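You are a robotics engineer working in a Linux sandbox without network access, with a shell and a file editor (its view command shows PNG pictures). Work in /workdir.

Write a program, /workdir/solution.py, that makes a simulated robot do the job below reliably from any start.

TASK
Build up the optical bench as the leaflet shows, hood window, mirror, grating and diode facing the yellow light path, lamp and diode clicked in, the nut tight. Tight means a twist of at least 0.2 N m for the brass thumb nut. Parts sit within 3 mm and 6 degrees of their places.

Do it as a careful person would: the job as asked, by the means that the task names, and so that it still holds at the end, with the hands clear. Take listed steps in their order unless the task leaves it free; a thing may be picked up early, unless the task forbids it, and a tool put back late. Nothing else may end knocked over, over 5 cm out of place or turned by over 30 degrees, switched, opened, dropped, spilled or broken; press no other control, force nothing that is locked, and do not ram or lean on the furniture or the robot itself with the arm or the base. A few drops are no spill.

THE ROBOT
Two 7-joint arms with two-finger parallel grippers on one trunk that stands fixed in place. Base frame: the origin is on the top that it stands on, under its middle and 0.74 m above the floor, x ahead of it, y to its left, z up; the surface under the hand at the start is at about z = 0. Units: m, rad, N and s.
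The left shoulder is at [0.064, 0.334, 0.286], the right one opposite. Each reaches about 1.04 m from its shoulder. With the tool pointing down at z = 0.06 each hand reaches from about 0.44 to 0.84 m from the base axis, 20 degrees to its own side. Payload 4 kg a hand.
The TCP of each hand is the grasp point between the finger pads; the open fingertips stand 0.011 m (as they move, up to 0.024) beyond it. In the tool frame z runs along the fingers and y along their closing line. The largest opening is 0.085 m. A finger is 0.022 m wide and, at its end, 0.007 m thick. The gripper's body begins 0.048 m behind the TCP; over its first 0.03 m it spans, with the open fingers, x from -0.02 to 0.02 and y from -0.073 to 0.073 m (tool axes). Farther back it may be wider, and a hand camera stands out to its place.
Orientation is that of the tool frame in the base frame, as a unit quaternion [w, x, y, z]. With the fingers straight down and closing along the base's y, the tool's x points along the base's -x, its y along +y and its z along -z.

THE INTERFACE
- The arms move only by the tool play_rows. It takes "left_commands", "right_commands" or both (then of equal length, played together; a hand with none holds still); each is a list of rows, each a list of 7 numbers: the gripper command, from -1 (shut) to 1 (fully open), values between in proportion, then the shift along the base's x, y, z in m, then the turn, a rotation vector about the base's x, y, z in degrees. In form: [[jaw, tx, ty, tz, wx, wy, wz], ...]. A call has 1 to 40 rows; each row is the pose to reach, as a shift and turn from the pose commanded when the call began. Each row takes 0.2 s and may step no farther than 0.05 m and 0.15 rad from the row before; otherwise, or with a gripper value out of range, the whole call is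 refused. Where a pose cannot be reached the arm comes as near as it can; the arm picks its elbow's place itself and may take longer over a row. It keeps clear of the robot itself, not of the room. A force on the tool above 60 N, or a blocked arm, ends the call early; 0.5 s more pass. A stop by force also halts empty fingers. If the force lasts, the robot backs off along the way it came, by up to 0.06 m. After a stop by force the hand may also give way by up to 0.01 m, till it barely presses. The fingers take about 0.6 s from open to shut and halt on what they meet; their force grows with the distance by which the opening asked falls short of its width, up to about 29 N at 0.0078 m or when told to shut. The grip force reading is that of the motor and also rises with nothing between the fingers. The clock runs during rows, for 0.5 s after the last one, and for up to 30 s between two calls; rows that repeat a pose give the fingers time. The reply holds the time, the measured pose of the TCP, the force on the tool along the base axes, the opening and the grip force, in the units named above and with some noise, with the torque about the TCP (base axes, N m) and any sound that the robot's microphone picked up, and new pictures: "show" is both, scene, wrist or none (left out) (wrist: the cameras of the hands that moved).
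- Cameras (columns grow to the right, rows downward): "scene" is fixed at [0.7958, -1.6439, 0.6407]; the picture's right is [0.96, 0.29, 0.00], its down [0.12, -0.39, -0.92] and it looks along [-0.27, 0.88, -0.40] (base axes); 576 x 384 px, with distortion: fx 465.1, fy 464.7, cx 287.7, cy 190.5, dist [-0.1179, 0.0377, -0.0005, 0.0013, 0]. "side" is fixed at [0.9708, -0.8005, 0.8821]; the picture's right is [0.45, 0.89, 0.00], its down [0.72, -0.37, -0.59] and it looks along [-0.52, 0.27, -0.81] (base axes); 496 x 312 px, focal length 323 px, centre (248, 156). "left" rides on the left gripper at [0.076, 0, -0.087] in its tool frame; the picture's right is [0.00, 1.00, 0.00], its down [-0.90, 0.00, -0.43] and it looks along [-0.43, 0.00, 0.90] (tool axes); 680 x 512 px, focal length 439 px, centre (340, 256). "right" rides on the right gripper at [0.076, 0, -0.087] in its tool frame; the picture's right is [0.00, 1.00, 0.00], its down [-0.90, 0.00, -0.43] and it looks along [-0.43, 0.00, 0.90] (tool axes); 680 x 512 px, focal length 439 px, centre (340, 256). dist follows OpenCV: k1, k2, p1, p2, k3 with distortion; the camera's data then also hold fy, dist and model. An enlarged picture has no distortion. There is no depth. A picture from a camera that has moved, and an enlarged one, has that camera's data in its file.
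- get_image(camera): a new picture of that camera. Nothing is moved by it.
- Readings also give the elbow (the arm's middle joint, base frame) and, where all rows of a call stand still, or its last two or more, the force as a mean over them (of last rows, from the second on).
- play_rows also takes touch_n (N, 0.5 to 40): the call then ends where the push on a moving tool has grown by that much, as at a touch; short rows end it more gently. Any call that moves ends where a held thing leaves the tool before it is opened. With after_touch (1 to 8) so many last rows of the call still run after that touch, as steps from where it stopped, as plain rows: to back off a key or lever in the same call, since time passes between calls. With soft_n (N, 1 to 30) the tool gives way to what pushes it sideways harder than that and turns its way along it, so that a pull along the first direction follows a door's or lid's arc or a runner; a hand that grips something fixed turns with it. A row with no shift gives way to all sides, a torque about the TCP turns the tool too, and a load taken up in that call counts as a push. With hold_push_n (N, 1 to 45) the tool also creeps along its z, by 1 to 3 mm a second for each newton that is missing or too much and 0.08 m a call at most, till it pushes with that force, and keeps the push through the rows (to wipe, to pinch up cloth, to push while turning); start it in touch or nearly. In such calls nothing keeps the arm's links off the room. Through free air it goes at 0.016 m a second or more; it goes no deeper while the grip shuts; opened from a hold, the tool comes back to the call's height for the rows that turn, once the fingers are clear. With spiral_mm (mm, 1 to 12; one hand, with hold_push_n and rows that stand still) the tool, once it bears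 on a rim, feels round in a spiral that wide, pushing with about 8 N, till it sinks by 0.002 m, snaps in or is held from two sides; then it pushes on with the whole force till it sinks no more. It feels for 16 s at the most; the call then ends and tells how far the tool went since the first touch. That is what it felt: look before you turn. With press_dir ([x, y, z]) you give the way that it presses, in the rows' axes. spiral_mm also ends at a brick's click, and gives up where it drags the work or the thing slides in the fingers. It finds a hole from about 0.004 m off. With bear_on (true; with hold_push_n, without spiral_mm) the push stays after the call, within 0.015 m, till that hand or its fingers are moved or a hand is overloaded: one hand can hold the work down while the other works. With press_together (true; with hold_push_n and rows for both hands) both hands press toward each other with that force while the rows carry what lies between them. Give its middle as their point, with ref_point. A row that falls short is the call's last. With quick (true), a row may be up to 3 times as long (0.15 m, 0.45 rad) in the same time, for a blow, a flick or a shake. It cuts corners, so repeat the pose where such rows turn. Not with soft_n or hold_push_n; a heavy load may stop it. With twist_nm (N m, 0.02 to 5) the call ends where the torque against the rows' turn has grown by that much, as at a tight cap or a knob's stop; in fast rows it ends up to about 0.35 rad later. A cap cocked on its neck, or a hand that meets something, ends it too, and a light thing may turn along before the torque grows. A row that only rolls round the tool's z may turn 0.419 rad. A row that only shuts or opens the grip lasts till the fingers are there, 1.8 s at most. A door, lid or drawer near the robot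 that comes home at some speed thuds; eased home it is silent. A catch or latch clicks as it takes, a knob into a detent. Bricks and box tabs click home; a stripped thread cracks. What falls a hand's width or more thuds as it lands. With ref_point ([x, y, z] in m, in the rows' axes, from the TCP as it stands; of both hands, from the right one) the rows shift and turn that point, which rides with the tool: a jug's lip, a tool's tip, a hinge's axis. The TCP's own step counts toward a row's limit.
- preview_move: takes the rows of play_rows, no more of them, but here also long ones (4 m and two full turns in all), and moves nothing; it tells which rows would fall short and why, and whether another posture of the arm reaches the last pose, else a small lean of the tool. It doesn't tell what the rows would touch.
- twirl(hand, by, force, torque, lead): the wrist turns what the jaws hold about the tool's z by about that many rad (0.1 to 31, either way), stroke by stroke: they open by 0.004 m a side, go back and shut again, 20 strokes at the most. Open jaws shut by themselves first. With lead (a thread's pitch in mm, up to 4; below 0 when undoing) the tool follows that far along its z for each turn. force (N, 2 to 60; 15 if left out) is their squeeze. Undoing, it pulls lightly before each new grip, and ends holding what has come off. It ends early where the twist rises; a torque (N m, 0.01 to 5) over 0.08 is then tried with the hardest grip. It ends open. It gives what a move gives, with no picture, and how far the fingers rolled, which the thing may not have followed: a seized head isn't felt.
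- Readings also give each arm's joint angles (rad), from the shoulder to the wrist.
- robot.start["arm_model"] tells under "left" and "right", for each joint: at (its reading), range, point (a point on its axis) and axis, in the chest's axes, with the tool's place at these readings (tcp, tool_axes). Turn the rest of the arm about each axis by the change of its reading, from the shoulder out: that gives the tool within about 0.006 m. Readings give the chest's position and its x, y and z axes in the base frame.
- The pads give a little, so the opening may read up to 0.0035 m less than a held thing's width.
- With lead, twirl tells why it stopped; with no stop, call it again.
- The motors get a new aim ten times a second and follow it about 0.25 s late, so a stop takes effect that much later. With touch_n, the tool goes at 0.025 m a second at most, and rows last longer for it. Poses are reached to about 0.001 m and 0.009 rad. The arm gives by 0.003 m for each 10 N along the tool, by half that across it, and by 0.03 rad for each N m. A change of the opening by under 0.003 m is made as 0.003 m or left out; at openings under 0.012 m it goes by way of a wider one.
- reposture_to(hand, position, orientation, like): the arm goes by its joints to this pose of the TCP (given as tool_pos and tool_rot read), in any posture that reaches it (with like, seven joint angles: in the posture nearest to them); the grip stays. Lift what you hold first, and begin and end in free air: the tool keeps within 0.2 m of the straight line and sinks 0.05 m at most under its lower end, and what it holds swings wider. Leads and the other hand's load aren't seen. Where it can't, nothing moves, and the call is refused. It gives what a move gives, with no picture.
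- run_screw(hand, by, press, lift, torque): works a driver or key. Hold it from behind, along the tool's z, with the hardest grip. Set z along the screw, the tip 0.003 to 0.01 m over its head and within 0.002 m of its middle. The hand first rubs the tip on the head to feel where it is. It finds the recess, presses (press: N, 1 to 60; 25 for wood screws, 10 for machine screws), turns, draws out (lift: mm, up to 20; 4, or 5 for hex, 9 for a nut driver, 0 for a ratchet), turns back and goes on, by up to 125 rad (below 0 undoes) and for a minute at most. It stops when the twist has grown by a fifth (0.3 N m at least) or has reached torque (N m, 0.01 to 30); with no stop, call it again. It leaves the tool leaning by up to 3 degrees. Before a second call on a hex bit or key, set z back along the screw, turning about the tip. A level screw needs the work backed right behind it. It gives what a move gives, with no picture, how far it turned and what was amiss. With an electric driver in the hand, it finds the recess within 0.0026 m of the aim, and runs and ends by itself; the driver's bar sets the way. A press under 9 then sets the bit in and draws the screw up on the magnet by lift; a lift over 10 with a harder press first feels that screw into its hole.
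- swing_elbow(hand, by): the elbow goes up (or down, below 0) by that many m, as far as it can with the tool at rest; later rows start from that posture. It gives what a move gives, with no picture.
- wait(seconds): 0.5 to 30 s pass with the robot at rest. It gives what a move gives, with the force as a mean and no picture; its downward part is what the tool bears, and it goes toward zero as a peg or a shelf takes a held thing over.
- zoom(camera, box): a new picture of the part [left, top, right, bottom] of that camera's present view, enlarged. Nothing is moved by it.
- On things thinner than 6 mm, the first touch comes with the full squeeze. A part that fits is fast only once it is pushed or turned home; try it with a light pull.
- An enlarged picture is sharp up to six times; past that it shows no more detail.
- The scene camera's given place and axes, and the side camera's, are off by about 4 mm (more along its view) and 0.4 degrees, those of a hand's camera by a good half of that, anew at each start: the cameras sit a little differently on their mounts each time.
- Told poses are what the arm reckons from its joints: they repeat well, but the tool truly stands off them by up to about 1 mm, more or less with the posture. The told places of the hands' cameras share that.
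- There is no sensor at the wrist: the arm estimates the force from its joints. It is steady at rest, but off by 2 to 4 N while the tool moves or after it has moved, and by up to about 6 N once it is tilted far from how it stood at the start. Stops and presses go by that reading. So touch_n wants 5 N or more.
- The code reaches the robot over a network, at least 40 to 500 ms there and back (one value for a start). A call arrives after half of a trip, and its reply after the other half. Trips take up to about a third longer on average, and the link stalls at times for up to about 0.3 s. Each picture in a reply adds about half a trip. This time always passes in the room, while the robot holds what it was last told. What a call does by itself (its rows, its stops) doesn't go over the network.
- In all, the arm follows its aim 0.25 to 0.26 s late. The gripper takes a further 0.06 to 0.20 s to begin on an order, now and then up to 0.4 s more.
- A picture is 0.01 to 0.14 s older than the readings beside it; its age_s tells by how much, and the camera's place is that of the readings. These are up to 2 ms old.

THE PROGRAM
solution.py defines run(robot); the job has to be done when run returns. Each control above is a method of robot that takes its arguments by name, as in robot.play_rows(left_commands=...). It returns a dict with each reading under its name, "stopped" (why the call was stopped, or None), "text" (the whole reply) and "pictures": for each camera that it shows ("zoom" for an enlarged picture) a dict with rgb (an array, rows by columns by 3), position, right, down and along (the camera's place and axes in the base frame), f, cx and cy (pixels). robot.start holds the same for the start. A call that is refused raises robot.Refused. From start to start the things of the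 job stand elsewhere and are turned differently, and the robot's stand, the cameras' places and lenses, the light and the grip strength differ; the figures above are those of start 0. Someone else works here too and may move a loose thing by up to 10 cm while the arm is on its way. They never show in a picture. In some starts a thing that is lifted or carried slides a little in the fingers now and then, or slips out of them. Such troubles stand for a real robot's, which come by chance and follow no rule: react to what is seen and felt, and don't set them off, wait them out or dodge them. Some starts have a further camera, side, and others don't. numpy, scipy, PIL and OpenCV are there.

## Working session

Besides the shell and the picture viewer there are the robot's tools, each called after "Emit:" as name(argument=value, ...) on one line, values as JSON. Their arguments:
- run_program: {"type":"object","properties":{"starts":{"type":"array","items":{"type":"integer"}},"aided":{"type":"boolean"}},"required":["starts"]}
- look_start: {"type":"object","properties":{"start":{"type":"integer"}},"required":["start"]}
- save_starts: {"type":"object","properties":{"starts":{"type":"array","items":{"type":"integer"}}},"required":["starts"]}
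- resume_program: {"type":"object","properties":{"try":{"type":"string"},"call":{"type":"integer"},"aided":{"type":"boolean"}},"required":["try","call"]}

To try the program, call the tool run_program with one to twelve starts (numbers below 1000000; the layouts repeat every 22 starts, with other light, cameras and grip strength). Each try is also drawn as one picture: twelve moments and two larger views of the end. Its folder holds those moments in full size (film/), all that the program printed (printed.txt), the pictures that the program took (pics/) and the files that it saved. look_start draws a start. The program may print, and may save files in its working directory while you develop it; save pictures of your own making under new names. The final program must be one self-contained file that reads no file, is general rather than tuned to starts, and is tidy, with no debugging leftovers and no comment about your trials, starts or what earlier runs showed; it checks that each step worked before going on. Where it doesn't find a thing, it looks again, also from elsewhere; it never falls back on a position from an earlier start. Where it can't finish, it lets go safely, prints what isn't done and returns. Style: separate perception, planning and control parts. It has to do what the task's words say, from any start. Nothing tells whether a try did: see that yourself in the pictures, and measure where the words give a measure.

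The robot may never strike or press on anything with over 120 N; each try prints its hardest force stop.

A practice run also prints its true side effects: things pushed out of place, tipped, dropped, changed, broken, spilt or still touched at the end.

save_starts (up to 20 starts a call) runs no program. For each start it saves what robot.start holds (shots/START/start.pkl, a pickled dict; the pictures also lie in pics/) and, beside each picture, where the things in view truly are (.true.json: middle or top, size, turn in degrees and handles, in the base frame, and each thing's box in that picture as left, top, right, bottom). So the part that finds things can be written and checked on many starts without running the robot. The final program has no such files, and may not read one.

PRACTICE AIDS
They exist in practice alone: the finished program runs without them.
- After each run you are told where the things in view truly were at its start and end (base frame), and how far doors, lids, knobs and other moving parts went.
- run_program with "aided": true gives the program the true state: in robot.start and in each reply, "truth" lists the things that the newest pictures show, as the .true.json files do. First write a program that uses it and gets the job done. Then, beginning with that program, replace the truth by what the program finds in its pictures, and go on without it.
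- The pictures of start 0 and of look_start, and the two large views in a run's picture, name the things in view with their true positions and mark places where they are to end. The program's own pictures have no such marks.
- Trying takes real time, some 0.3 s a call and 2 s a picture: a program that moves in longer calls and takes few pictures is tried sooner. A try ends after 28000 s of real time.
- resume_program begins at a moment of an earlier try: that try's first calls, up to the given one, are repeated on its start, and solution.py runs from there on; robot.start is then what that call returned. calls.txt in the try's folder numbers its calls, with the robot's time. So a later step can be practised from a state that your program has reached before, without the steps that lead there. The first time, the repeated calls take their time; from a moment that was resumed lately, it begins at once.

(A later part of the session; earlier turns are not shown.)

View /tmp/a.png

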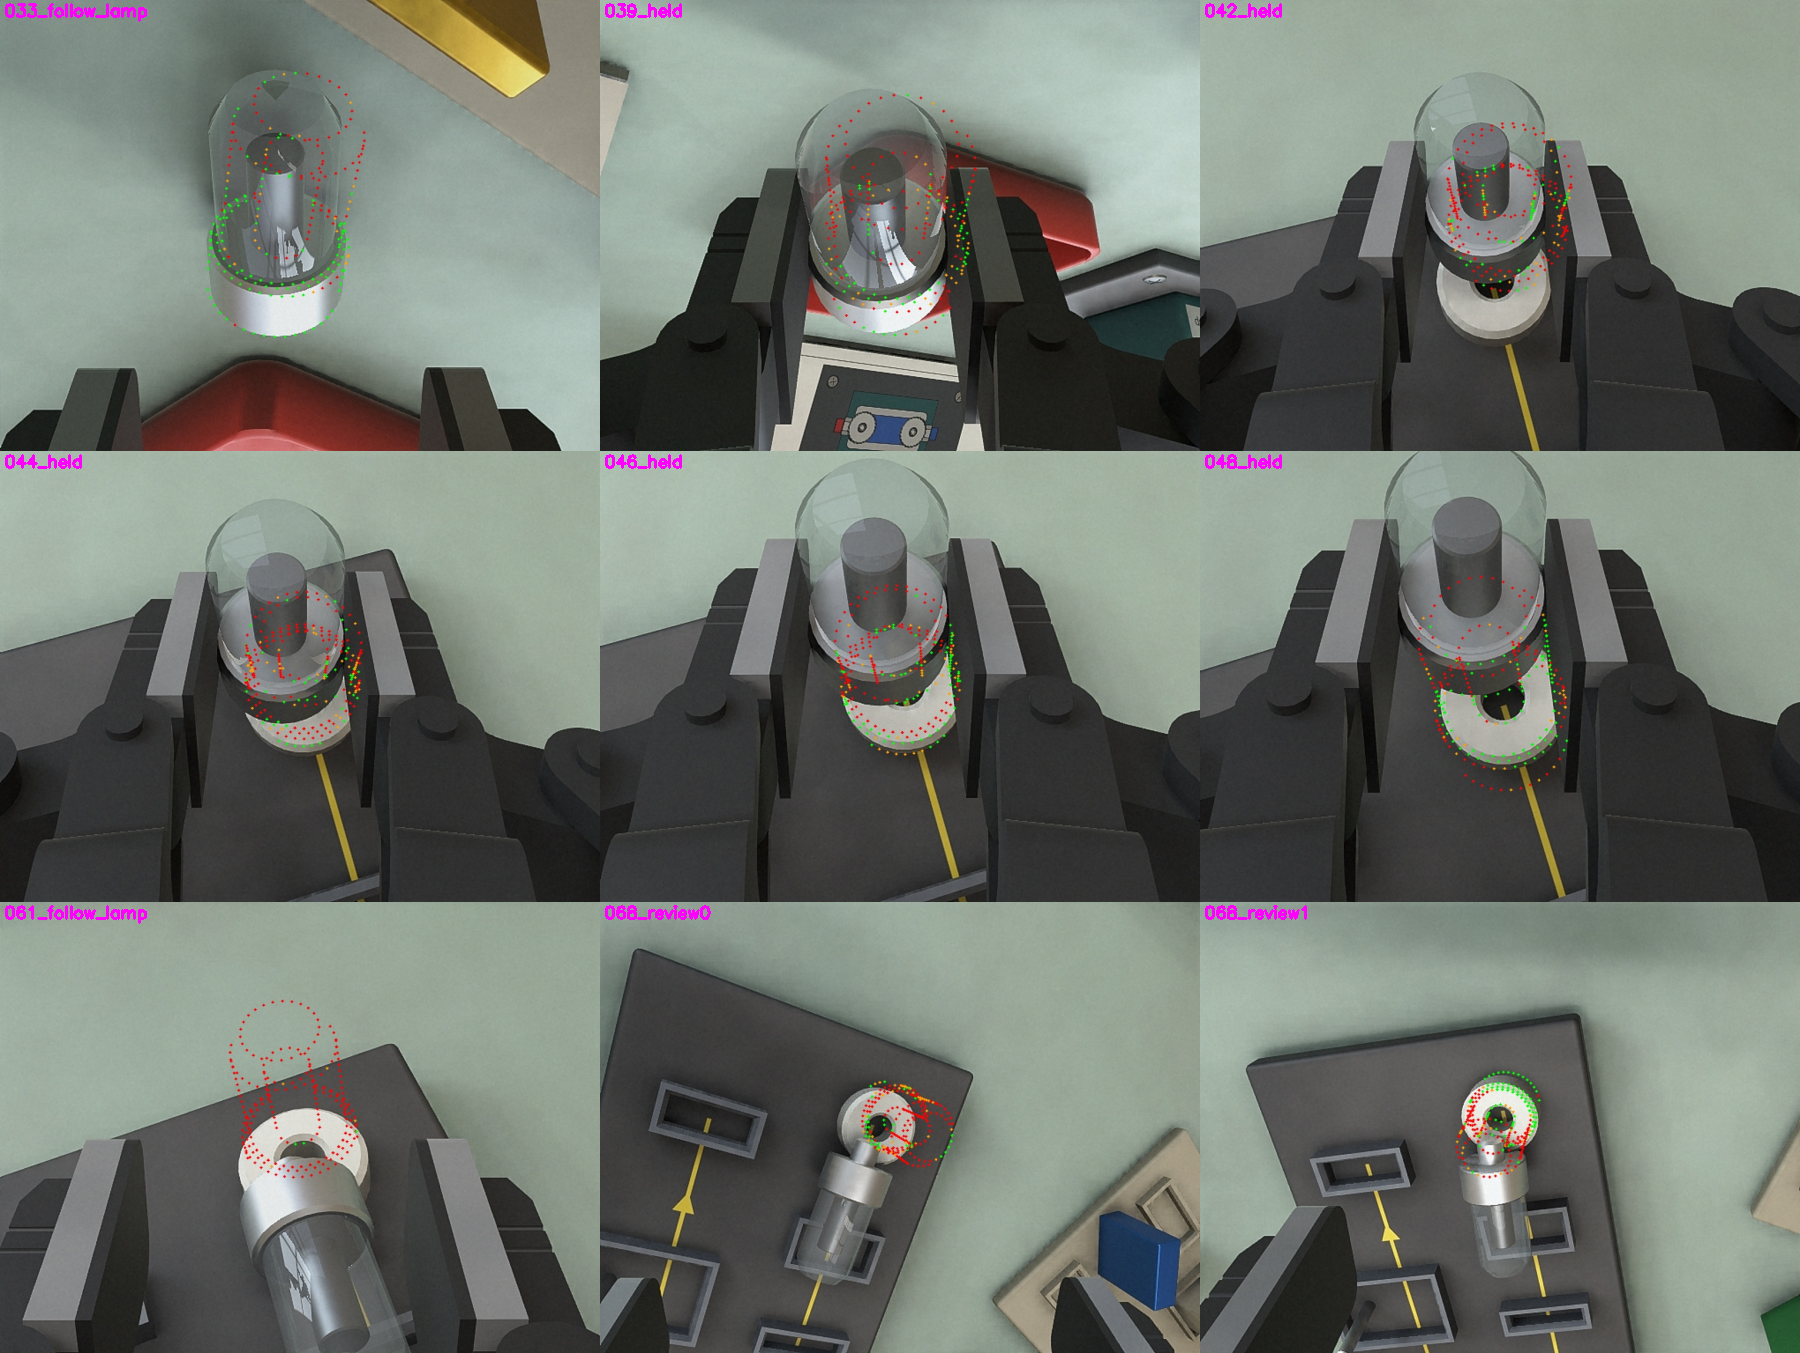

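```bash
cd /workdir; cat dev/src/34_search.py; sed -n 1,213p dev/src/10_shape.py
```

```text
def find_caddies(views, centre):
    """The caddies that the views show near a place, as (shape, pose)."""
    cell, steps = 4 * MM, np.arange(-0.6, 0.6, 4 * MM)
    cells = grid(centre[0] + steps, centre[1] + steps, [8 * MM])
    votes, seen = np.zeros((2, len(steps), len(steps)))
    for view in views:
        tone, shown = overhead(view, np.float32(view.has("tan")) - view.has("table"), cells, votes.shape)
        votes, seen = votes + tone * shown, seen + np.abs(tone) * shown
    places = best_rectangles(votes / (seen + 0.5), (0.17, 0.13), cell, 3)
    found = []
    for i, j, yaw in places:
        place = np.array([centre[0] + steps[i], centre[1] + steps[j], 0])
        share, shape, T = max((fit_flat(shape, [(place, yaw)], best_views(views, place, 0.1)) for shape in CADDIES),
                              key=lambda result: result[0])
        if share > 0.3:
            found.append((shape, T))
    return found


def best_views(views, place, reach, count=4):
    """Sharp views from different sides that show the place, with some bare ground round it."""
    ring = place + reach * np.vstack([heading(np.arange(24) * np.pi / 12) * r for r in (0.7, 1.1, 1.5)])
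    worth = np.zeros(len(views))
    for k, view in enumerate(views):
        uv, depth, shown = view.shows(np.vstack([place, ring]))
        bare = np.isin(view.labels_at(uv[shown]), [LABELS.index(name) for name in GROUND])
        if shown[0]:
            worth[k] = min(bare.mean() + 0.02, 0.4) * np.sqrt(shown.mean() * min(view.f / depth[0], 2500))
    ways, chosen = unit([pos(view.T) - place for view in views]), []
    floor = 0.12 * worth.max(initial=0)
    while len(chosen) < count and worth.max(initial=0) > floor:
        chosen.append(worth.argmax())
        worth *= np.minimum(1, 0.3 + 1.5 * np.linalg.norm(ways - ways[chosen[-1]], axis=1))
        worth[chosen[-1]] = 0
    return [views[k] for k in chosen]


def likely_places(labels, views, centre, span, known):
    """Places near a centre where the views agree on a small unknown thing with these labels, the likeliest first."""
    steps = np.arange(-span, span, 6 * MM)
    cells = grid(centre[0] + steps, centre[1] + steps, np.array([8, 16, 24, 34, 46, 64]) * MM)
    votes, seen = np.zeros((2, len(cells)))
    for view in views:
        uv, scale = view.project(cells)[0], MM * view.f / view.project(centre)[1]
        explained = view.explained(known)
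        openness = np.clip(2.5 * blurred(explained, 90 * scale) - 0.5, 0, 1) * view.past_hand
        votes += sample(openness * blurred(view.has(*labels) * (1 - explained) - 0.4 * view.has(*GROUND), 14 * scale), uv)
        seen += sample(np.maximum(openness, np.float32(0.3) * view.past_hand), uv)
    score = ndimage.gaussian_filter(np.maximum(votes / (seen + 1), 0).reshape(len(steps), len(steps), -1), 0.8)
    peaks = np.flatnonzero((score == ndimage.maximum_filter(score, (5, 5, 9))) & (score > 0.05))
    return cells[peaks[np.argsort(-score.ravel()[peaks])]]


def colour_match(shape, T, views, others=(), samples=None):
    """How well the views' labels go with the shape at each pose; 1 if they all do.

    With a number of samples it is a quick guess, which takes no account of what is hidden.
    """
    pick = shape.order[:samples or 500]
    points, normals, areas = shape.points[pick], shape.normals[pick], shape.areas[pick]
    world, total = carry(T, points), np.zeros(len(T))
    for view in views:
        way = unit(carry(inverse(T), pos(view.T)[None]) - shape.middle)[:, 0]
        facing = way @ normals.T
        owner, index = np.nonzero(facing > 0)
        if samples:
            uv, shown = view.project(world[owner, index])[0], True
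        else:
            uv, _, shown = view.shows(world[owner, index], others)
            shown[shown] = ~shape.hides(points[index[shown]], way[owner[shown]])
        colours = shape.colours[pick][index]
        reflected = 2 * facing[owner, index] * (rot(T)[:, 2] @ normals.T)[owner, index] - dot(rot(T)[:, 2], way)[owner]
        colours[(colours == COLOURS.index("metal")) & (reflected < 0)] = COLOURS.index("mirroring")
        agreement = AGREEMENT[colours, view.labels_at(uv)]
        total += np.bincount(owner, shown * agreement * areas[index] * facing[owner, index], len(T))
    return total / (len(views) * areas.sum() / 4)


def merit(shape, T, views, others=(), slack=0.8 * MM):
    """How well the views bear out the shape at each pose, by its edges and by its colours."""
    found, due = edge_support(shape, T, views, slack, others)
    usual = 0.4 * len(views) * shape.length @ shape.weight
    return 1.5 * (found - 0.15 * due) / (0.5 * due + 0.5 * usual) + 0.5 * colour_match(shape, T, views, others)


def lowest(shape, T):
    return (rot(T)[..., 2, :] @ shape.corners.T).min(-1) + T[..., 2, 3]


def distinct(part, T, count, angle):
    """The first few of the poses that differ from each other by more than an angle or a few millimetres."""
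    centres, kept = carry(T, part.shape.middle[None])[:, 0], []
    for k in range(len(T)):
        turns = angle_between(rot(T[kept])[:, None], rot(T[k] @ part.twins)).min(1)
        if not ((turns < angle) & (np.linalg.norm(centres[kept] - centres[k], axis=1) < angle * 0.02)).any():
            kept.append(k)
            if len(kept) == count:
                break
    return T[kept]


FLIPS = pose(Rotation.create_group("O").as_matrix())


def turned_over(part, T):
    """The poses that a part could be mistaken for: quarter turns about its own middle or axis."""
    spins = pose(about(2, np.arange(12) * np.pi / 6)) if part is HOOD else FLIPS[:0]
    middle = part.shape.middle * (Z if part is HOOD else 1)
    turns = np.concatenate([FLIPS, spins, spins @ pose(about(0, np.pi))])
    return T @ pose(t=middle) @ turns @ pose(t=-middle)


def laid_flat(shape, T):
    """The poses turned so that their most upright axis is upright, standing on the table or on a caddy."""
    up = rot(T)[np.arange(len(T)), :, np.abs(rot(T)[:, 2]).argmax(1)]
    up = up * np.sign(up[:, 2:])
    T = turned(T, unit(cross(up, Z)) * np.arccos(np.minimum(up[:, 2:], 1)), carry(T, shape.middle[None])[:, 0])
    low = lowest(shape, T)
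    return shifted(T, (8 * MM * (low > 4 * MM) - low)[:, None] * Z)


def is_flat(shape, T):
    """Whether poses are such as laid_flat gives."""
    return (np.abs(rot(T)[..., 2, :]).max(-1) > 1 - 1e-9) & (np.abs(np.abs(lowest(shape, T) - 4 * MM) - 4 * MM) < 1e-6)


def jittered(shape, T, size, rng):
    """The poses moved at random by about so much."""
    centres = carry(T, shape.middle[None])[:, 0]
    turns, shifts = (rng.normal(0, spread, centres.shape) for spread in (0.6 * size / shape.reach, 0.7 * size))
    return shifted(turned(T, turns, centres), shifts)


def refine(part, T, views, others=(), slacks=(2.5, 1.5, 1)):
    """Fits the poses to the views; returns them and their merits, the best first.  Lying flat counts a little."""
    shape, slacks = part.shape, np.array(slacks) * MM
    T = fit(shape, T, views, slacks, others)
    flat = laid_flat(shape, T)
    flat = flat[np.abs(carry(flat, shape.corners) - carry(T, shape.corners)).max((1, 2)) < 6 * MM]
    if len(flat):
        T = np.concatenate([fit(shape, distinct(part, flat, 12, 0.1), views, slacks[1:], others, freedom=FLAT), T])
    sunk = np.maximum(-lowest(shape, T) - 1.5 * MM, 0)
    worth = merit(shape, T, views, others, slacks[-1]) + 0.04 * is_flat(shape, T) - 40 * sunk
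    order = np.argsort(-worth)
    return T[order], worth[order]


def guesses(part, place, views, level):
    """Poses near a place, on ground of about this level, whose colours go with the views, found by random climbing."""
    shape, rng, count = part.shape, np.random.default_rng(1), 120 if part.is_round else 500
    R = Rotation.random(count, rng).as_matrix()
    R[::2] = about(2, rng.uniform(0, 2 * np.pi, count // 2)) @ rot(FLIPS[rng.integers(24, size=count // 2)])
    T = pose(R, place + rng.normal(0, 8 * MM, (count, 3)) - R @ shape.middle)
    T = shifted(T, (level + rng.uniform(0, 10 * MM, count) - lowest(shape, T))[:, None] * Z)
    worth = np.full(count, -np.inf)
    for size in np.geomspace(8 * MM, 1.5 * MM, 15):
        trial = jittered(shape, T, size, rng)
        low = lowest(shape, trial)
        astray = np.maximum(-low, 0) + np.maximum(low - level - 0.012, 0)
        gain = colour_match(shape, trial, views, samples=110) - 25 * astray
        T[gain > worth], worth = trial[gain > worth], np.maximum(gain, worth)
    return distinct(part, T[np.argsort(-worth)], 14 if part.is_round else 36, 0.35)


def search(part, T, views, others):
    """The poses of a part that the views bear out best, and their merits, starting from rough poses."""
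    shape, rng = part.shape, np.random.default_rng(2)
    T, worth = refine(part, fit(shape, T, views, np.array([4, 3]) * MM, stride=2), views)
    if worth[0] < 0.45 * part.enough:
        return T, worth
    T, _ = refine(part, distinct(part, np.concatenate([T[:3], turned_over(part, T[0])]), 50, 0.15), views)
    T = distinct(part, T, 4, 0.15)
    T, _ = refine(part, np.concatenate([T, jittered(shape, T[[0, 0, 1 % len(T)] * 7], 4 * MM, rng)]), views)
    return refine(part, distinct(part, T, 5, 0.15), views, others, (1.5, 1, 0.8))


def overflow(part, T, views, known):
    """The share of a thin band round the part's outline that has its labels too, and is no known thing."""
    shares = []
    for view in views:
        scale = MM * view.f / view.project(pos(T))[1]
        away = cv2.distanceTransform(np.uint8(1 - view.outline([(part.shape, T)])), cv2.DIST_L2, 3) / scale
        band = (away > 3) & (away < 8) & view.past_hand
        shares.append((view.has(*part.labels) & (view.explained(known) == 0))[band].sum() / (band.sum() + 1))
    return np.median(shares)


# ======================================================================================
# Shapes
# ======================================================================================

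LABELS = ("table", "floor", "tan", "dark", "grey", "red", "blue", "green", "brass", "copper", "other")
GROUND = ("table", "tan")
# How well each kind of surface goes with each label of a pixel.
SURFACES = {
    "tan":     (-1.0, -0.3, 1.0, -0.2, -0.3, -0.5, -0.5, -0.5, -0.5, -0.2, -0.2),
    "dark":    (-1.0, -0.2, -1.0, 1.0, 0.3, -0.5, -0.5, -0.5, -0.4, -0.3, 0.0),
    "metal":   (-0.6, -0.3, -0.6, 0.3, 0.8, -0.8, -0.8, -0.8, -0.8, -0.2, 0.0),
    "mirroring": (0.2, 0.1, 0.2, 0.2, 0.4, 0.0, 0.0, 0.0, 0.0, 0.0, 0.1),
    "hole":    (0.0, 0.3, 0.0, 1.0, 0.1, -0.3, -0.3, -0.3, -0.3, 0.0, 0.0),
    "red":     (-1.0, -0.5, -1.0, -0.2, -0.4, 1.0, -0.5, -0.5, -0.4, 0.0, -0.1),
    "blue":    (-1.0, -0.5, -1.0, -0.2, -0.4, -0.5, 1.0, -0.5, -0.5, -0.5, -0.1),
    "green":   (-1.0, -0.5, -1.0, -0.2, -0.4, -0.5, -0.5, 1.0, -0.5, -0.5, -0.1),
    "brass":   (-1.0, -0.3, -0.8, -0.2, -0.4, -0.4, -0.5, -0.5, 1.0, 0.2, 0.0),
    "copper":  (-1.0, 0.8, 0.0, 0.0, -0.2, 0.5, -0.5, -0.5, 0.5, 2.0, 0.0),
    "glass":   (-0.1, 0.0, -0.1, 0.3, 0.4, -0.3, -0.3, -0.3, -0.3, 0.0, 0.2),
    "rainbow": (-0.5, 0.3, -0.3, 0.3, 0.3, 1.2, 1.2, 0.1, 1.2, 0.8, 0.8)}
COLOURS, AGREEMENT = tuple(SURFACES), np.array(list(SURFACES.values()), np.float32)


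def frame(x=0, y=0, z=0, axis=Z, yaw=0):
    """A frame for the shape tables: origin in mm, the way that its z points, yaw in degrees."""
    axis = np.asarray(axis, float)
    tip = cross(Z, axis)
    R = spin(unit(tip) * np.arccos(axis[2])) if tip.any() else np.diag([1, axis[2], axis[2]])
    return pose(about(2, np.radians(yaw)) @ R, np.array([x, y, z]) * MM)


class Solid:
    """A box or a cylinder along z, given by its middle frame and its half sizes."""

    def __init__(self, T, half, is_round, opaque=True):
        self.T, self.half, self.is_round, self.opaque = T, np.asarray(half, float), is_round, opaque
        rim = heading(np.arange(24) * np.pi / 12)
        self.corners = carry(T, self.half * (np.vstack([rim - Z, rim + Z]) if is_round else grid(*[(-1, 1)] * 3)))

    def distance(self, points):
        """Signed distance of points from the surface."""
        local = np.abs((points - pos(self.T)) @ rot(self.T))
        if self.is_round:
            gap = np.stack([np.hypot(local[..., 0], local[..., 1]), local[..., 2]], -1) - self.half[1:]
        else:
            gap = local - self.half
        return np.linalg.norm(np.maximum(gap, 0), axis=-1) + np.minimum(gap.max(-1), 0)

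    def blocks(self, points, ways, lengths, shrink):
        """Whether rays of these lengths from the points pass through the solid, made smaller by shrink."""
        o, d = (points - pos(self.T)) @ rot(self.T), ways @ rot(self.T)
        half = np.maximum(self.half - shrink, 0.3 * self.half)
        near, far = 0.0, lengths
        for k in (2,) if self.is_round else (0, 1, 2):
            rate = 1 / np.where(np.abs(d[..., k]) < 1e-9, 1e-9, d[..., k])
            middle, reach = -o[..., k] * rate, half[k] * np.abs(rate)
            near, far = np.maximum(near, middle - reach), np.minimum(far, middle + reach)
        if self.is_round:
            a = d[..., 0] ** 2 + d[..., 1] ** 2 + 1e-12
            middle = -(o[..., 0] * d[..., 0] + o[..., 1] * d[..., 1]) / a
            square = middle ** 2 - (o[..., 0] ** 2 + o[..., 1] ** 2 - half[0] ** 2) / a
            reach = np.where(square > 0, np.sqrt(np.abs(square)), -1)
            near, far = np.maximum(near, middle - reach), np.minimum(far, middle + reach)
        return near < far


class Field:
    """Distances from a body, tabled on a grid."""

    def __init__(self, values, origin, cell):
        self.values, self.origin, self.cell = values.astype(np.float32), origin, cell

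    def at(self, points):
        place = (points - self.origin) / self.cell
        within = np.clip(place, 0, np.array(self.values.shape) - 1)
        near = ndimage.map_coordinates(self.values, within.reshape(-1, 3).T, order=1).reshape(points.shape[:-1])
        beyond = np.sqrt(dot(place - within, place - within)) * self.cell
        return np.where(beyond > 0, np.hypot(near, beyond), near)


class Shape:
    """A rigid thing, as solids, coloured surface samples and samples of the edges that pictures show.

    An edge sample has a middle, a tangent, the normals of its two faces and the radius by which it
    is rounded.  The outline of a cylinder is an edge with no faces.
    """

    def __init__(self, edge_step=4.0, skin_step=2.5):
        self.edge_step, self.skin_step = edge_step, skin_step
        self.solids, self._edges, self._skin, self._paint = [], [], [], []
        self.middle, self.reach = np.zeros(3), np.inf

    def _add_edges(self, T, middle, tangent, first, second, radius, length, weight):
        n = len(middle)
        ways = [np.broadcast_to(v, (n, 3)) @ rot(T).T for v in (tangent, first, second)]
        self._edges.append(np.column_stack(
            [carry(T, middle * MM), *ways, np.tile([radius * MM, length * MM, weight], (n, 1))]))

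    def _add_skin(self, T, points, normals, area, colour):
        n = len(points)
        self._skin.append(np.column_stack(
            [carry(T, points * MM), np.broadcast_to(normals, (n, 3)) @ rot(T).T,
             np.broadcast_to(area, n) * MM * MM, np.full(n, COLOURS.index(colour))]))

    @staticmethod
    def _spread(length, step, least=1):
        n = max(least, int(length / step + 0.61))
        return (np.arange(n) + 0.5) / n

    def line(self, a, b, first=Z, second=Z, radius=0.0, at=frame(), weight=1.0):
        a, b = np.asarray(a, float), np.asarray(b, float)
        length = np.linalg.norm(b - a)
        share = self._spread(length, self.edge_step)
        self._add_edges(at, a + share[:, None] * (b - a), unit(b - a), first, second, radius,
                        length / len(share), weight)

    def circle(self, r, h=0.0, first=(0, 1), second=(0, 1), at=frame(), weight=1.0):
        """A round edge; the normals of its faces are given as (outward, upward)."""
        out = heading(2 * np.pi * self._spread(2 * np.pi * r, self.edge_step, 10))
        self._add_edges(at, r * out + h * Z, cross(Z, out), first[0] * out + first[1] * Z,
                        second[0] * out + second[1] * Z, 0.0, 2 * np.pi * r / len(out), weight)

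    def box(self, x, y, z, colour, radius=0.0, at=frame(), weight=1.0):
        """A box; the radius of its edges may be given for each of their three directions."""
        low, high = np.array([x, y, z], float).T
        half, axes = (high - low) / 2, np.eye(3)
        T = at @ frame(*(low + high) / 2)
        self.solids.append(Solid(T, half * MM, False))
        for k, radius in enumerate(np.broadcast_to(radius, 3)):
            i, j = (k + 1) % 3, (k + 2) % 3
            for si, sj in itertools.product((-1, 1), repeat=2):
                corner = si * (half[i] - radius) * axes[i] + sj * (half[j] - radius) * axes[j]
                reach = (half[k] - radius) * axes[k]
                if weight:
                    self.line(corner - reach, corner + reach, si * axes[i], sj * axes[j], radius, T, weight)
            uv = grid(*[2 * self._spread(2 * half[m], self.skin_step) - 1 for m in (i, j)])
            face = uv[:, :1] * half[i] * axes[i] + uv[:, 1:] * half[j] * axes[j]
            for side in (-1, 1):
                self._add_skin(T, face + side * half[k] * axes[k], side * axes[k],
                               4 * half[i] * half[j] / len(uv), colour)

    def lathe(self, profile, colour, at=frame(), weight=1.0, opaque=True):
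        """A turned body; the profile (radius, height) runs out along its bottom, up, and in along its top."""
        profile = np.array(profile, float)
        runs = np.diff(profile, axis=0)
        normals = unit(runs[:, ::-1] * [1, -1])
        for k, (r, h) in enumerate(profile):
            if r > 0 and weight:
                self.circle(r, h, normals[max(k - 1, 0)], normals[min(k, len(runs) - 1)], at, weight)
        for (r, h), run, normal in zip(profile, runs, normals):
            length = np.linalg.norm(run)
            shares = self._spread(length, self.skin_step)
            for share in shares:
                ring = r + share * run[0]
                out = heading(2 * np.pi * self._spread(2 * np.pi * ring, self.skin_step, 4))
                self._add_skin(at, ring * out + (h + share * run[1]) * Z, normal[0] * out + normal[1] * Z,
                               2 * np.pi * ring * length / len(shares) / len(out), colour)
            if run[1] > 0:
                width = r + min(run[0], 0) if abs(run[0]) < 2 else r + run[0] / 2
                self.solids.append(Solid(at @ frame(z=h + run[1] / 2), np.array([width, width, run[1] / 2]) * MM,
                                         True, opaque))
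            if run[1] > 0 and run[0] == 0 and weight:
                self.line(h * Z, (h + run[1]) * Z, 0 * Z, 0 * Z, r, at, weight)
                self.line((h + run[1]) * Z, h * Z, 0 * Z, 0 * Z, r, at, weight)

    def disc(self, r, colour, at, weight=1.0):
        """A round spot on a face."""
        self.circle(r, at=at, weight=weight)
        self._paint.append((Solid(at, np.array([r, r, 0.7]) * MM, True), colour))

    def patch(self, u, v, colour, at, weight=1.0):
        """A rectangular spot on a face, u by v in size."""
        corners = np.array([[-u, -v, 0], [u, -v, 0], [u, v, 0], [-u, v, 0]]) / 2
        for k in range(4 if weight else 0):
            self.line(corners[k - 1], corners[k], at=at, weight=weight)
        self._paint.append((Solid(at, np.array([u / 2, v / 2, 0.7]) * MM, False), colour))

    def done(self):
        """Drops the samples that lie inside and gathers the rest in arrays."""
        edges, skin = np.vstack(self._edges or [np.zeros((0, 15))]), np.vstack(self._skin)
        skin = skin[self.distance(skin[:, :3] + 0.3 * MM * skin[:, 3:6]) > 0]
        for spot, colour in self._paint:
            skin[spot.distance(skin[:, :3]) < 0, 7] = COLOURS.index(colour)
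        self.points, self.normals, self.areas, self.colours = skin[:, :3], skin[:, 3:6], skin[:, 6], skin[:, 7].astype(int)
        self.edge, self.tangent, self.first, self.second = (edges[:, k:k + 3] for k in (0, 3, 6, 9))
        self.radius, self.length, self.weight = edges[:, 12:].T
        self.outward = unit(self.first + self.second)
        self.is_outline = ~self.outward.any(1)
        corners = np.vstack([solid.corners for solid in self.solids])
        self.corners = corners[ConvexHull(corners).vertices]
        self.middle = (self.corners.min(0) + self.corners.max(0)) / 2
        self.reach = np.linalg.norm(self.corners - self.middle, axis=1).max()
        self.order = np.random.default_rng(0).permutation(len(skin))
        return self

    def distance(self, points):
        return functools.reduce(np.minimum, (s.distance(points) for s in self.solids))

    def hides(self, points, ways, lengths=np.inf):
        hidden = np.zeros(points.shape[:-1], bool)
        for solid in self.solids:
            if solid.opaque:
                hidden |= solid.blocks(points, ways, lengths, 0.45 * MM)
        return hidden

    def field(self):
        low, high = self.corners.min(0) - 16 * MM, self.corners.max(0) + 18 * MM
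        axes = [np.arange(a, b, 2 * MM) for a, b in zip(low, high)]
        values = self.distance(grid(*axes).astype(np.float32))
        return Field(values.reshape([len(a) for a in axes]), low, 2 * MM)
```

```bash
cd /workdir; cat dev/src/20_things.py dev/src/22_parts.py; grep -n "robot_parts\|\.mask(\|View(\|\.told" dev/src/*.py
```

```text
# ======================================================================================
# The things: bench, caddies, parts and hand
# ======================================================================================

PLATE, RIM = 15, 23
# The leaflet's places in the bench's frame: x, y, the yaw that faces the light path, and the sizes of the foot.
POCKETS = {"lens": (-28, 32, 0, 14, 30), "slit": (18, 32, 0, 6, 32), "mirror": (78, 32, -135, 12, 34),
           "grating": (78, -30, 135, 16, 34), "diode": (-66, -30, 0, 10, 30), "cell": (6, -38, 0, 30, 44)}
SOCKET, STUD = (-82, 32), (6, -50)


def add_pocket(shape, place, floor, rim, colour, mouth=1.9, wall=4.1):
    """Four walls round a foot; the place gives its x, y, yaw and two sizes."""
    x, y, yaw, u, v = place
    for at, u, v in ((frame(x, y, yaw=yaw + turn), *size) for turn, size in
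                     ((0, (u, v)), (90, (v, u)), (180, (u, v)), (270, (v, u)))):
        shape.box((u / 2 + mouth - 1, u / 2 + wall), (-v / 2 - wall, v / 2 + wall), (floor, rim), colour, at=at, weight=0)
        for out in (mouth, wall):
            shape.line((u / 2 + out, -v / 2 - out, rim), (u / 2 + out, v / 2 + out, rim), at=at)


def add_posts(shape):
    """The lamp's socket and the stud."""
    shape.lathe([(15, PLATE), (15, 23.5), (13.6, 25), (5.2, 25)], "metal", frame(*SOCKET))
    shape.lathe([(2.85, PLATE), (2.85, 61.2), (2.1, 62), (0, 62)], "metal", frame(*STUD))
    return shape


def bench_shape():
    shape = add_posts(Shape(4, 6))
    shape.box((-115, 115), (-68, 68), (3, PLATE), "dark", 3, weight=0.4)
    for place in POCKETS.values():
        add_pocket(shape, place, PLATE, RIM, "dark")
    for side in (-0.95, 0.95):
        for a, b in ((-66, -42), (-14, 8), (28, 45)):
            shape.line((a, 32 + side, PLATE + 0.1), (b, 32 + side, PLATE + 0.1))
        for a, b in ((-54, -36), (-24, -16), (-8, 20), (28, 62)):
            shape.line((a, -30 + side, PLATE + 0.1), (b, -30 + side, PLATE + 0.1))
    return shape.done()


def caddy_shape(pockets, bosses):
    shape = Shape(3, 6)
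    shape.box((-85, 85), (-65, 65), (0, 8), "tan", 1.5, weight=0.5)
    for place in pockets:
        add_pocket(shape, place, 8, 14, "tan", 1.6, 4)
    for x, y, r, top, hole in bosses:
        shape.lathe([(r, 8), (r, top), (hole, top)], "tan", frame(x, y))
    return shape.done()


def lens_shape():
    shape = Shape(2)
    shape.box((-7, 7), (-15, 15), (0, 40), "red", 1.1)
    for side in (-1, 1):
        shape.disc(11.2, "dark", frame(side * 7.5, 0, 24, side * X))
        shape.disc(8.5, "glass", frame(side * 7.6, 0, 24, side * X))
    return shape.done()


def slit_shape():
    shape = Shape(2)
    shape.box((-3, 3), (-16, 16), (0, 40), "brass", 1.0)
    for side in (-1, 1):
        shape.patch(20, 14, "dark", frame(side * 3.2, 0, 24, side * X))
    return shape.done()


def mirror_shape():
    shape = Shape(2)
    shape.box((-6, 6), (-17, 17), (0, 40), "blue", 1.2)
    shape.lathe([(12.8, 0), (12.8, 2.9), (0, 2.9)], "metal", frame(6, 0, 24, X))
    shape.disc(12.8, "glass", frame(8.9, 0, 24, X), weight=0)
    return shape.done()


def grating_shape():
    shape = Shape(2)
    shape.box((-8, 8), (-17, 17), (0, 40), "green", 1.1)
    shape.box((8, 10.9), (-13, 13), (11, 37), "rainbow")
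    return shape.done()


def add_eye(shape):
    shape.lathe([(7, 1), (7, 8.9), (0, 8.9)], "brass", frame(0, 0, 24, X))
    shape.disc(4.5, "dark", frame(8.9, 0, 24, X))
    return shape


def diode_shape():
    shape = add_eye(Shape(2, 2))
    shape.box((-5, 5), (-15, 15), (0, 10), "dark", 1.0)
    shape.box((-1.1, 1), (-15, 15), (10, 44), "green")
    return shape.done()


def cell_shape():
    shape = Shape(2)
    shape.box((-15, 15), (-22, 22), (0, 34), "metal", (0.7, 0.7, 2.5))
    shape.disc(3.6, "dark", frame(0, -12, 34))
    shape.disc(3.6, "dark", frame(0, -12, 0, -Z))
    for side in (-1, 1):
        shape.disc(7, "copper", frame(side * 15.6, 8, 24, side * X))
        shape.disc(1.8, "dark", frame(side * 15.6, 8, 24, side * X))
        shape.lathe([(3.9, 0), (3.9, 9), (0, 9)], "copper", frame(side * 7, 22, 24, Y))
    return shape.done()


def hood_shape():
    shape = Shape(3, 3)
    shape.lathe([(17.3, 0), (20, 0), (20, 38)], "metal", weight=0)
    shape.lathe([(20, 38), (20, 66), (0, 66)], "metal", weight=0)
    shape.circle(17.3, 0, (0, -1), (0, -1))
    shape.circle(20, 0, (0, -1), (1, 0))
    for a, b in ((0, 38), (38, 0)):
        shape.line(a * Z, b * Z, 0 * Z, 0 * Z, 20)
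    for z in range(38, 63, 6):
        shape.lathe([(20, z), (22.7, z), (22.7, z + 2.7), (20, z + 2.7)], "metal", weight=0)
        shape.circle(22.7, z, (0, -1), (1, 0), weight=0.6 if z == 38 else 0.25)
        shape.circle(22.7, z + 2.7, (1, 0), (0, 1), weight=1.0 if z == 62 else 0.25)
    shape.circle(19.8, 66, weight=0.2)
    shape.disc(15.6, "hole", frame(z=66), weight=1.5)
    shape.lathe([(0, 0), (17.3, 0)], "hole", weight=0)
    shape.lathe([(8, 18.5), (8, 28.3), (7.3, 29), (0, 29)], "dark", frame(0, 0, 24, X), weight=2)
    shape.disc(5, "glass", frame(29, 0, 24, X))
    return shape.done()


def lamp_shape():
    shape = Shape(2)
    shape.lathe([(0, 0), (3.9, 0), (5, 1.1), (5, 9.4), (13, 9.4), (13, 22), (12, 23), (11, 23)], "metal")
    shape.lathe([(4.9, 23), (4.9, 44.7), (0, 44.7)], "metal")
    shape.lathe([(11, 23), (11, 50.5), (8, 56), (0, 56)], "glass", weight=0.5, opaque=False)
    return shape.done()


def nut_shape():
    shape = Shape(1.5, 1.8)
    shape.lathe([(4.2, 0), (7.6, 0), (7.6, 5.3), (12.6, 5.3), (12.6, 14.2), (11.9, 15), (3.7, 15)], "brass")
    shape.circle(3.7, 15, weight=1.5)
    return shape.done()


class Hand:
    """The gripper with its camera and the wrist at one opening, in the tool frame."""

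    PAD_HALF, PAD_LENGTH = 11 * MM, 37.5 * MM
    WIDEST = 85.2 * MM

    def __init__(self, opening):
        face, swing = opening / 2 / MM, np.arcsin((opening / 2 / MM - 5.5) / 57.5)
        tip = 57.5 * np.cos(swing) - 33
        knuckle = np.array([face + 7.2, tip - 45])
        heel = knuckle + (18.4, -7)
        crank = np.array([30.6, -84]) + 31.8 * heading(0.57 - swing)[:2]
        pad = [(x, face + 3.5, z, 3.5) for x in (-7.5, 0, 7.5) for z in tip - np.linspace(3.5, 34, 6)]
        pad += [(x, face + y, tip - 0.8, 0.8) for x in (-10.2, 10.2) for y in (0.8, 6.2)]
        links = [(x, face + 8, z, 5) for x in (-3.5, 3.5) for z in tip - np.array([12, 20, 28, 36])]
        links += [(x, *p, 8.5) for x in (-6, 6) for p in (knuckle + (3, 0), *np.linspace(heel, crank, 5))]
        links += [(x, *p, 8) for x in (-12.5, 12.5) for p in np.linspace(knuckle, (12.7, -77.6), 5)[:3]]
        finger = np.array(pad + links)
        body = [(0, y, z, 20) for y in (-22, 0, 22) for z in (-67, -85)] + [(0, 0, -115, 41), (0, 0, -142, 41)]
        body += [(-42, 0, z, 22) for z in (-92, -108)] + [(82, 0, -97, 22), (55, 0, -115, 12)]
        body += [(62, y, -152, 22) for y in (-30, 0, 30)] + [(0, 0, z, 40) for z in (-180, -220, -260)]
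        balls = np.vstack([finger, finger * (1, -1, 1, 1), body]) * MM
        self.tip, self.centres, self.radii = tip * MM, balls[:, :3], balls[:, 3]
        self.shape = Shape(skin_step=1000)
        for side in (frame(), frame(yaw=180)):
            self.shape.box((-11.8, 11.8), (face - 0.3, face + 8), (tip - 38, tip + 0.8), "dark", at=side, weight=0)
            self.shape.box((-9, 9), (face + 7, face + 14), (tip - 45, tip - 3), "dark", at=side, weight=0)
            for a, b, half in ((knuckle, heel, 15), (heel, crank, 15), (knuckle, np.array([12.7, -77.6]), 21)):
                at = side @ frame(0, *a, unit([0, *(b - a)]))
                self.shape.box((-half, half), (-8, 8), (-8, np.linalg.norm(b - a) + 8), "dark", at=at, weight=0)
        self.shape.box((-20, 20), (-42, 42), (-100, -46), "dark", weight=0)


@functools.lru_cache(None)
def hand_at(millimetres):
    return Hand(millimetres * MM)


def hand_for(opening):
    return hand_at(round(opening / MM * 2) / 2)


BENCH, POSTS = bench_shape(), add_posts(Shape()).done()
CADDIES = (caddy_shape([(45, 32, 90, 6, 32), (45, -32, 90, 14, 30)], [(-35, 30, 13.4, 12, 0), (-35, -34, 13.6, 18, 5.6)]),
           caddy_shape([(-52, 32, 90, 12, 34), (-52, -32, 90, 16, 34), (8, 30, 0, 30, 44), (58, -30, 0, 10, 30)],
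                       [(4, -36, 2, 17, 0)]))


class Part:
    """A part of the job.

    labels:  the labels of the pixels that give it away
    enough:  the merit from which a fit of its shape counts
    seat:    its pose in the bench's frame
    entry:   how far above the seat it first meets the bench or another part, in mm
    twins:   how many turns about its z leave it the same
    axes:    the lines along which the fingers may close on it
    downs:   the directions in its frame that point down where it stands steadily on the table
    step:    how far apart the grasps that are tried on it lie, in mm
    """

    def __init__(self, name, shape, labels, enough, seat, entry, twins=1, axes=(X, Y, Z), downs=(-Z, X, -X, Y, -Y), step=3):
        self.name, self.shape, self.labels, self.enough = name, shape, labels, enough
        self.seat, self.entry, self.holds = seat, entry * MM, [(shape, axis, step) for axis in axes]
        self.twins = pose(about(2, np.arange(twins) * 2 * np.pi / twins))
        self.is_round = twins > 2
        turns = [rot(frame(axis=-unit(down))).T for down in downs]
        self.rests = np.array([pose(R, -(R @ shape.middle) * (1, 1, 0) - (shape.corners @ R[2]).min() * Z) for R in turns])


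def pocket_seat(name):
    x, y, yaw = POCKETS[name][:3]
    return frame(x, y, PLATE, yaw=yaw)


FAN = heading(np.radians(np.arange(0, 180, 15)))
METAL = ("grey", "dark", "copper", "floor")
# In the order of the leaflet's steps.
PARTS = LAMP, HOOD, LENS, SLIT, MIRROR, GRATING, DIODE, CELL, NUT = (
    Part("lamp", lamp_shape(), METAL, 0.24, frame(*SOCKET, PLATE + 0.6), 10, 24, [Y], [(1, 0, 0.07)], 1.5),
    Part("hood", hood_shape(), METAL, 0.35, frame(*SOCKET, PLATE), 56, 1, FAN,
         [-Z, (0.52, 0.85, -0.07), (0.52, -0.85, -0.07)], 4),
    Part("lens", lens_shape(), ("red",), 0.5, pocket_seat("lens"), 8, 2),
    Part("slit", slit_shape(), ("brass",), 0.45, pocket_seat("slit"), 8, 2),
    Part("mirror", mirror_shape(), ("blue",), 0.5, pocket_seat("mirror"), 8),
    Part("grating", grating_shape(), ("green",), 0.55, pocket_seat("grating"), 8),
    Part("diode", diode_shape(), ("green",), 0.55, pocket_seat("diode"), 8, 1, [X, Y], [-Z, (-1, 0, 0.11), Y, -Y], 2),
    Part("cell", cell_shape(), METAL, 0.38, pocket_seat("cell"), 47, downs=[-Z, X, -X, -Y]),
    Part("nut", nut_shape(), ("brass",), 0.42, frame(*STUD, 49), 13, 24, [Y, Z], [-Z, X], 1.5))
NUT_WIDTH, NUT_LEAD = 25.2 * MM, 1.1
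DIODE.holds += [(add_eye(Shape(2, 1)).done(), axis, 1) for axis in FAN[:, [2, 0, 1]]]
dev/src/30_view.py:27:        return View(self, picture, told, [(hand_for(opening).shape, tool), (links, np.eye(4))])
dev/src/30_view.py:48:    def __init__(self, camera, picture, told, robot_parts):
dev/src/30_view.py:49:        self.camera, self.told, self.robot_parts = camera, told, robot_parts
dev/src/30_view.py:55:        return pose(self.camera.turn @ rot(self.told), pos(self.told) + self.camera.shift) @ self.camera.error
dev/src/30_view.py:73:        hidden = hidden_by(self.robot_parts, pos(self.T) + ways, pos(self.T))
dev/src/30_view.py:79:        self.robot_parts.append((shape, T))
dev/src/30_view.py:88:        shown[doubtful] = ~hidden_by(self.robot_parts, points[doubtful], pos(self.T))
dev/src/30_view.py:169:    return View(Camera(picture), {**picture, "rgb": rgb}, told_pose(picture), [])
dev/src/60_job.py:85:                    view.mask(self.held.shape, self.load)
dev/src/60_job.py:181:        view.mask(part.shape, self.load)
```

```bash
cd /workdir; for r in 025_start68 025_start53; do echo $r; awk '/== tighten/{f=1} f' runs/$r/log.txt | cut -c1-260 | head -60; done
```

```text
025_start68
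[408] == tighten t904
[409]   go q [-0.53  0.69  0.    1.36 -0.    1.09  1.05] room 0.90 off 1.0 t907
[410]  bench True s0.80 [ 0.2 -0.  -0. ] 0.03deg z-0.0
[410]  follow nut True m0.61 [ 2.2  1.5 -0. ] 6.9deg low 55.3 misfit [-0.2  0.3  6.9] 3.8
[412]   move touch=10 off [ 0.1 -0.3 -0.1] F [ 0.2 -0.5  0.7] w34.3 
[413]   move touch=8 off [ 0.4 -0.1  0.1] F [ 1.  -0.6 -0.4] w34.3 
[414]   TEXT fingers rolled: 17.104 | strokes: 6
[415]   TEXT fingers rolled: 15.533 | strokes: 6
[416]   TEXT fingers rolled: 15.708 | strokes: 6
[417]   TEXT fingers rolled: 15.708 | strokes: 6
[418]   TEXT fingers rolled: 15.708 | strokes: 6
[419]   TEXT fingers rolled: 15.708 | strokes: 6
[420]   grip 38.4 -> 38.4 F [ 0.5 -0.5  0.7]
[421] == inspect nut t1338
[422]   grip 85.2 -> 85.2 F [ 0.4  0.1 -0.3]
[428]  bench True s0.82 [-0.1  0.4  0.3] -0.03deg z0.2
[428]  review nut True m1.14 [-5.9  5.8 -0. ] 119.3deg low 49.4 misfit [1.9 8.3 6.9] 122.2
[428] PRINT Trying again: the nut is not tight yet.
[428] == free_hand t1348
[428] == advance nut t1348
[428] grasp nut w25 sp9 cost 8.6 tilt 10/113 0.1s
[428] == inspect nut t1348
[435]  bench True s0.81 [-0.3 -0.1 -0.1] -0.01deg z0.2
[435]  review nut True m0.97 [ 0.1 -0.1 -0. ] 1.6deg low 49.2 misfit [1.9 8.2 6.8] 120.7
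[435] grasp nut w25 sp9 cost 8.5 tilt 8/112 0.2s
[436]   grip 34.1 -> 34.3 F [0.9 1.1 0.3]
[437]   go q [-0.52  0.81  0.04  1.15 -0.05  1.33 -0.15] room 0.66 off 0.6 t1366
[438]  follow nut True m1.01 [ 0.  -0.2 -0. ] 1.7deg low 49.3 misfit [1.8 8.1 6.8] 122.2
[438] grasp nut w25 sp9 cost 8.0 tilt 10/112 0.2s
[440]   move touch=10 off [-0.  -0.3 -0. ] F [ 2.3 -0.4  0.3] w34.3 
[441]   move touch=8 off [-0.3  0.3  0.2] F [ 0.9 -0.3  0.9] w34.3 
[442]   grip 0.0 -> 25.2 F [ 1.1 -0.6  0.1]
[444]  held nut m1.04 [-0.1  0.1 -0.1] rot [-0. -0.  0.]
[444] place nut ('rest [-1.  0.  0.] at [ 535.2 -741.3   12.6]', 'tilt 23') 2.2s
[446]   go q [-0.55  1.19  0.05  0.7   0.28  1.48 -2.23] room 0.40 off 0.8 t1387
[447]  held nut m1.12 [-0.1 -0.1 -0.2] rot [-0.  0.  0.]
[449]   move touch=6 off [ 0.1 -0.4  1.4] F [0.9 0.3 2. ] w25.2 
[450]   grip 34.1 -> 34.3 F [ 2.7  0.6 -0.1]
[451] == advance nut t1394
[451] grasp nut w25 sp9 cost 4.4 tilt 60/30 0.0s
[453]   go q [-1.32  1.13 -0.01  1.38 -1.14  1.24  2.47] room 0.49 off 1.1 t1412
[454]  follow nut True m1.30 [ 0.  -0.1 -0.9] 0.4deg low 0.0 
[454] grasp nut w25 sp9 cost 3.7 tilt 60/30 0.1s
[456]   move touch=10 off [ 1.3 -0.1 -0.1] F [-0.3 -0.8  1.3] w34.3 
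[457]   move touch=8 off [-0.7 -0.5 -0.3] F [ 0.  -0.9  2.6] w34.3 
[458]   grip 0.0 -> 25.2 F [ 0.3 -1.1  1.8]
[460]  held nut m1.42 [ 1.4  0.  -0.5] rot [-0.  0.  0.]
[460] place nut ('seat', 'tilt 30') 0.0s
[463]   go q [-0.26  0.93  0.01  1.15  0.45  1.35  0.89] room 0.64 off 1.1 t1432
[464]  held nut m1.33 [0.2 0.1 0.3] rot [-0. -0.  0.]
[464]  bench True s0.78 [ 0.4 -0.3 -0.1] 0.02deg z0.0
[465]   move touch=10 off [ 0.3  0.5 -0.4] F [ 3.3  1.2 -0.5] w25.2 
[466]  held nut m1.35 [-0.2  0.2 -0.2] rot [ 0. -0.  0.]
[466]  bench True s0.73 [-0.  -0.   0.2] 0.03deg z0.2
[468]   move touch=8 off [0.9 0.5 7.7] F [ 2.8  1.5 -0.3] w25.2 the force on the tool changed 
[469]   grip 34.1 -> 34.3 F [ 2.7  1.4 -1.1]
[471]  bench True s0.76 [-0.1  0.  -0.1] -0.01deg z0.2
[471] == advance nut t1442
[471] == tighten t1442
[472]   go q [-0.53  0.7  -0.01  1.36  0.01  1.07  1.3 ] room 0.92 off 0.8 t1444
025_start53
[1043] == tighten t2498
[1044]   go q [-0.65  0.58  0.01  1.58 -0.01  0.99 -1.95] room 0.84 off 0.8 t2503
[1045]  bench True s0.77 [-0.6  1.3 -0.3] -0.16deg z0.7
[1045]  follow nut True m1.35 [ 0.4 -0.2  0. ] 2.1deg low 56.1 misfit [0.5 0.4 6.5] 1.1
[1047]   move touch=10 off [0.  0.4 0.2] F [ 2.1 -0.8  1. ] w34.0 
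[1048]   move touch=8 off [ 0.1 -0.2 -0.3] F [ 1.5 -1.6  1. ] w34.0 
[1049]   TEXT fingers rolled: 14.137 | strokes: 6
[1050]   TEXT fingers rolled: 15.708 | strokes: 6
[1051]   TEXT fingers rolled: 8.552 | strokes: 7 | stopped: it turns too hard, or the strokes slip, at about 0.44 N m
[1052]   TEXT fingers rolled: 0.0 | strokes: 0 | stopped: the jaws are shut, and hold nothing
[1053]   TEXT fingers rolled: 0.0 | strokes: 0 | stopped: the jaws are shut, and hold nothing
[1054]   grip 0.0 -> 0.0 F [ 2.1 -1.9  0.3]
[1055] == inspect nut t2723
[1056]   grip 85.2 -> 84.8 F [ 1.3 -0.9  1.1]
[1062]  bench True s0.51 [-0.   4.6  0.9] 0.07deg z1.7
[1062]  review nut True m1.05 [-0.2  1.2 -6.4] 1.1deg low 50.8 misfit [-0.3 -0.4  0.1] 0.0
[1062] PRINT Trying again: the nut is not tight yet.
[1062] == free_hand t2734
[1062] == advance nut t2734
[1062] == tighten t2734
[1063]   grip 34.2 -> 34.0 F [ 3.5 -1.2  3. ]
[1064]   go q [-0.63  0.58  0.02  1.6  -0.01  0.96 -0.39] room 0.81 off 0.5 t2741
[1065]  bench True s0.82 [ 1.  -0.7 -0.9] -0.00deg z0.8
[1067]   move touch=10 off [ 0.2  0.  -0.6] F [ 1.4 -0.8  1.9] w34.0 
[1068]   move touch=8 off [ 0.2 -0.9  0.2] F [ 1.1 -0.7  1.3] w34.0 
[1069]   TEXT fingers rolled: 1.693 | strokes: 7 | stopped: it turns too hard, or the strokes slip, at about 0.56 N m
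[1070]   TEXT fingers rolled: 0.367 | strokes: 2 | stopped: the twist at the wrist rose to the torque asked for
[1071]   TEXT fingers rolled: 0.541 | strokes: 2 | stopped: it turns too hard, or the strokes slip, at about 0.35 N m
[1072]   grip 38.4 -> 38.4 F [ 2.1 -0.6  0.4]
[1073] == inspect nut t2828
[1074]   grip 85.2 -> 84.8 F [ 2.  -0.7  1.3]
[1080]  bench True s0.56 [-3.3  1.6  0.5] 0.15deg z1.3
[1080]  review nut True m1.00 [-0.1 -0.2 -0.7] 0.0deg low 49.7 misfit [-0.1 -0.4 -0.6] 0.0
[1080] == audit t2839
[1086]  bench True s0.55 [ 0.7 -0.5 -0.5] -0.21deg z0.8
[1086]  follow hood True m0.63 [-0.8  1.1 -0.8] 0.9deg low 16.0 misfit [-0.5 -0.4  0.3] 1.0
[1086]  follow lens True m0.60 [-1.4  0.2 -1.2] 0.6deg low 15.1 misfit [ 0.5 -1.4 -0.7] 0.1
[1086]  follow slit True m0.73 [-3.6 -2.6 -1. ] 8.8deg low 13.7 misfit [ 3.3 -2.2 -1.5] 8.8
[1086] == inspect slit t2851
[1092]  bench True s0.59 [0.3 0.2 0.4] 0.14deg z1.2
[1092]  review slit True m0.84 [3.  2.5 1.3] 8.9deg low 16.0 misfit [-0.4 -1.  -0.2] 0.0
[1092]  follow mirror True m0.74 [-3.4 -2.2  0.3] 2.6deg low 14.7 misfit [-1.1  4.2 -1.3] 2.3
[1092] == inspect mirror t2864
[1098]  bench True s0.59 [-1.2 -0.2  0.2] -0.06deg z1.4
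[1098]  review mirror True m0.94 [ 3.7  1.6 -0.1] 2.4deg low 15.0 misfit [-0.3  0.2 -1.4] 0.7
[1098]  follow grating True m0.93 [ 0.3  0.3 -0.5] 1.2deg low 15.2 misfit [ 0.9 -0.3 -0.8] 2.1
[1099] PRINT The bench is built up.
```

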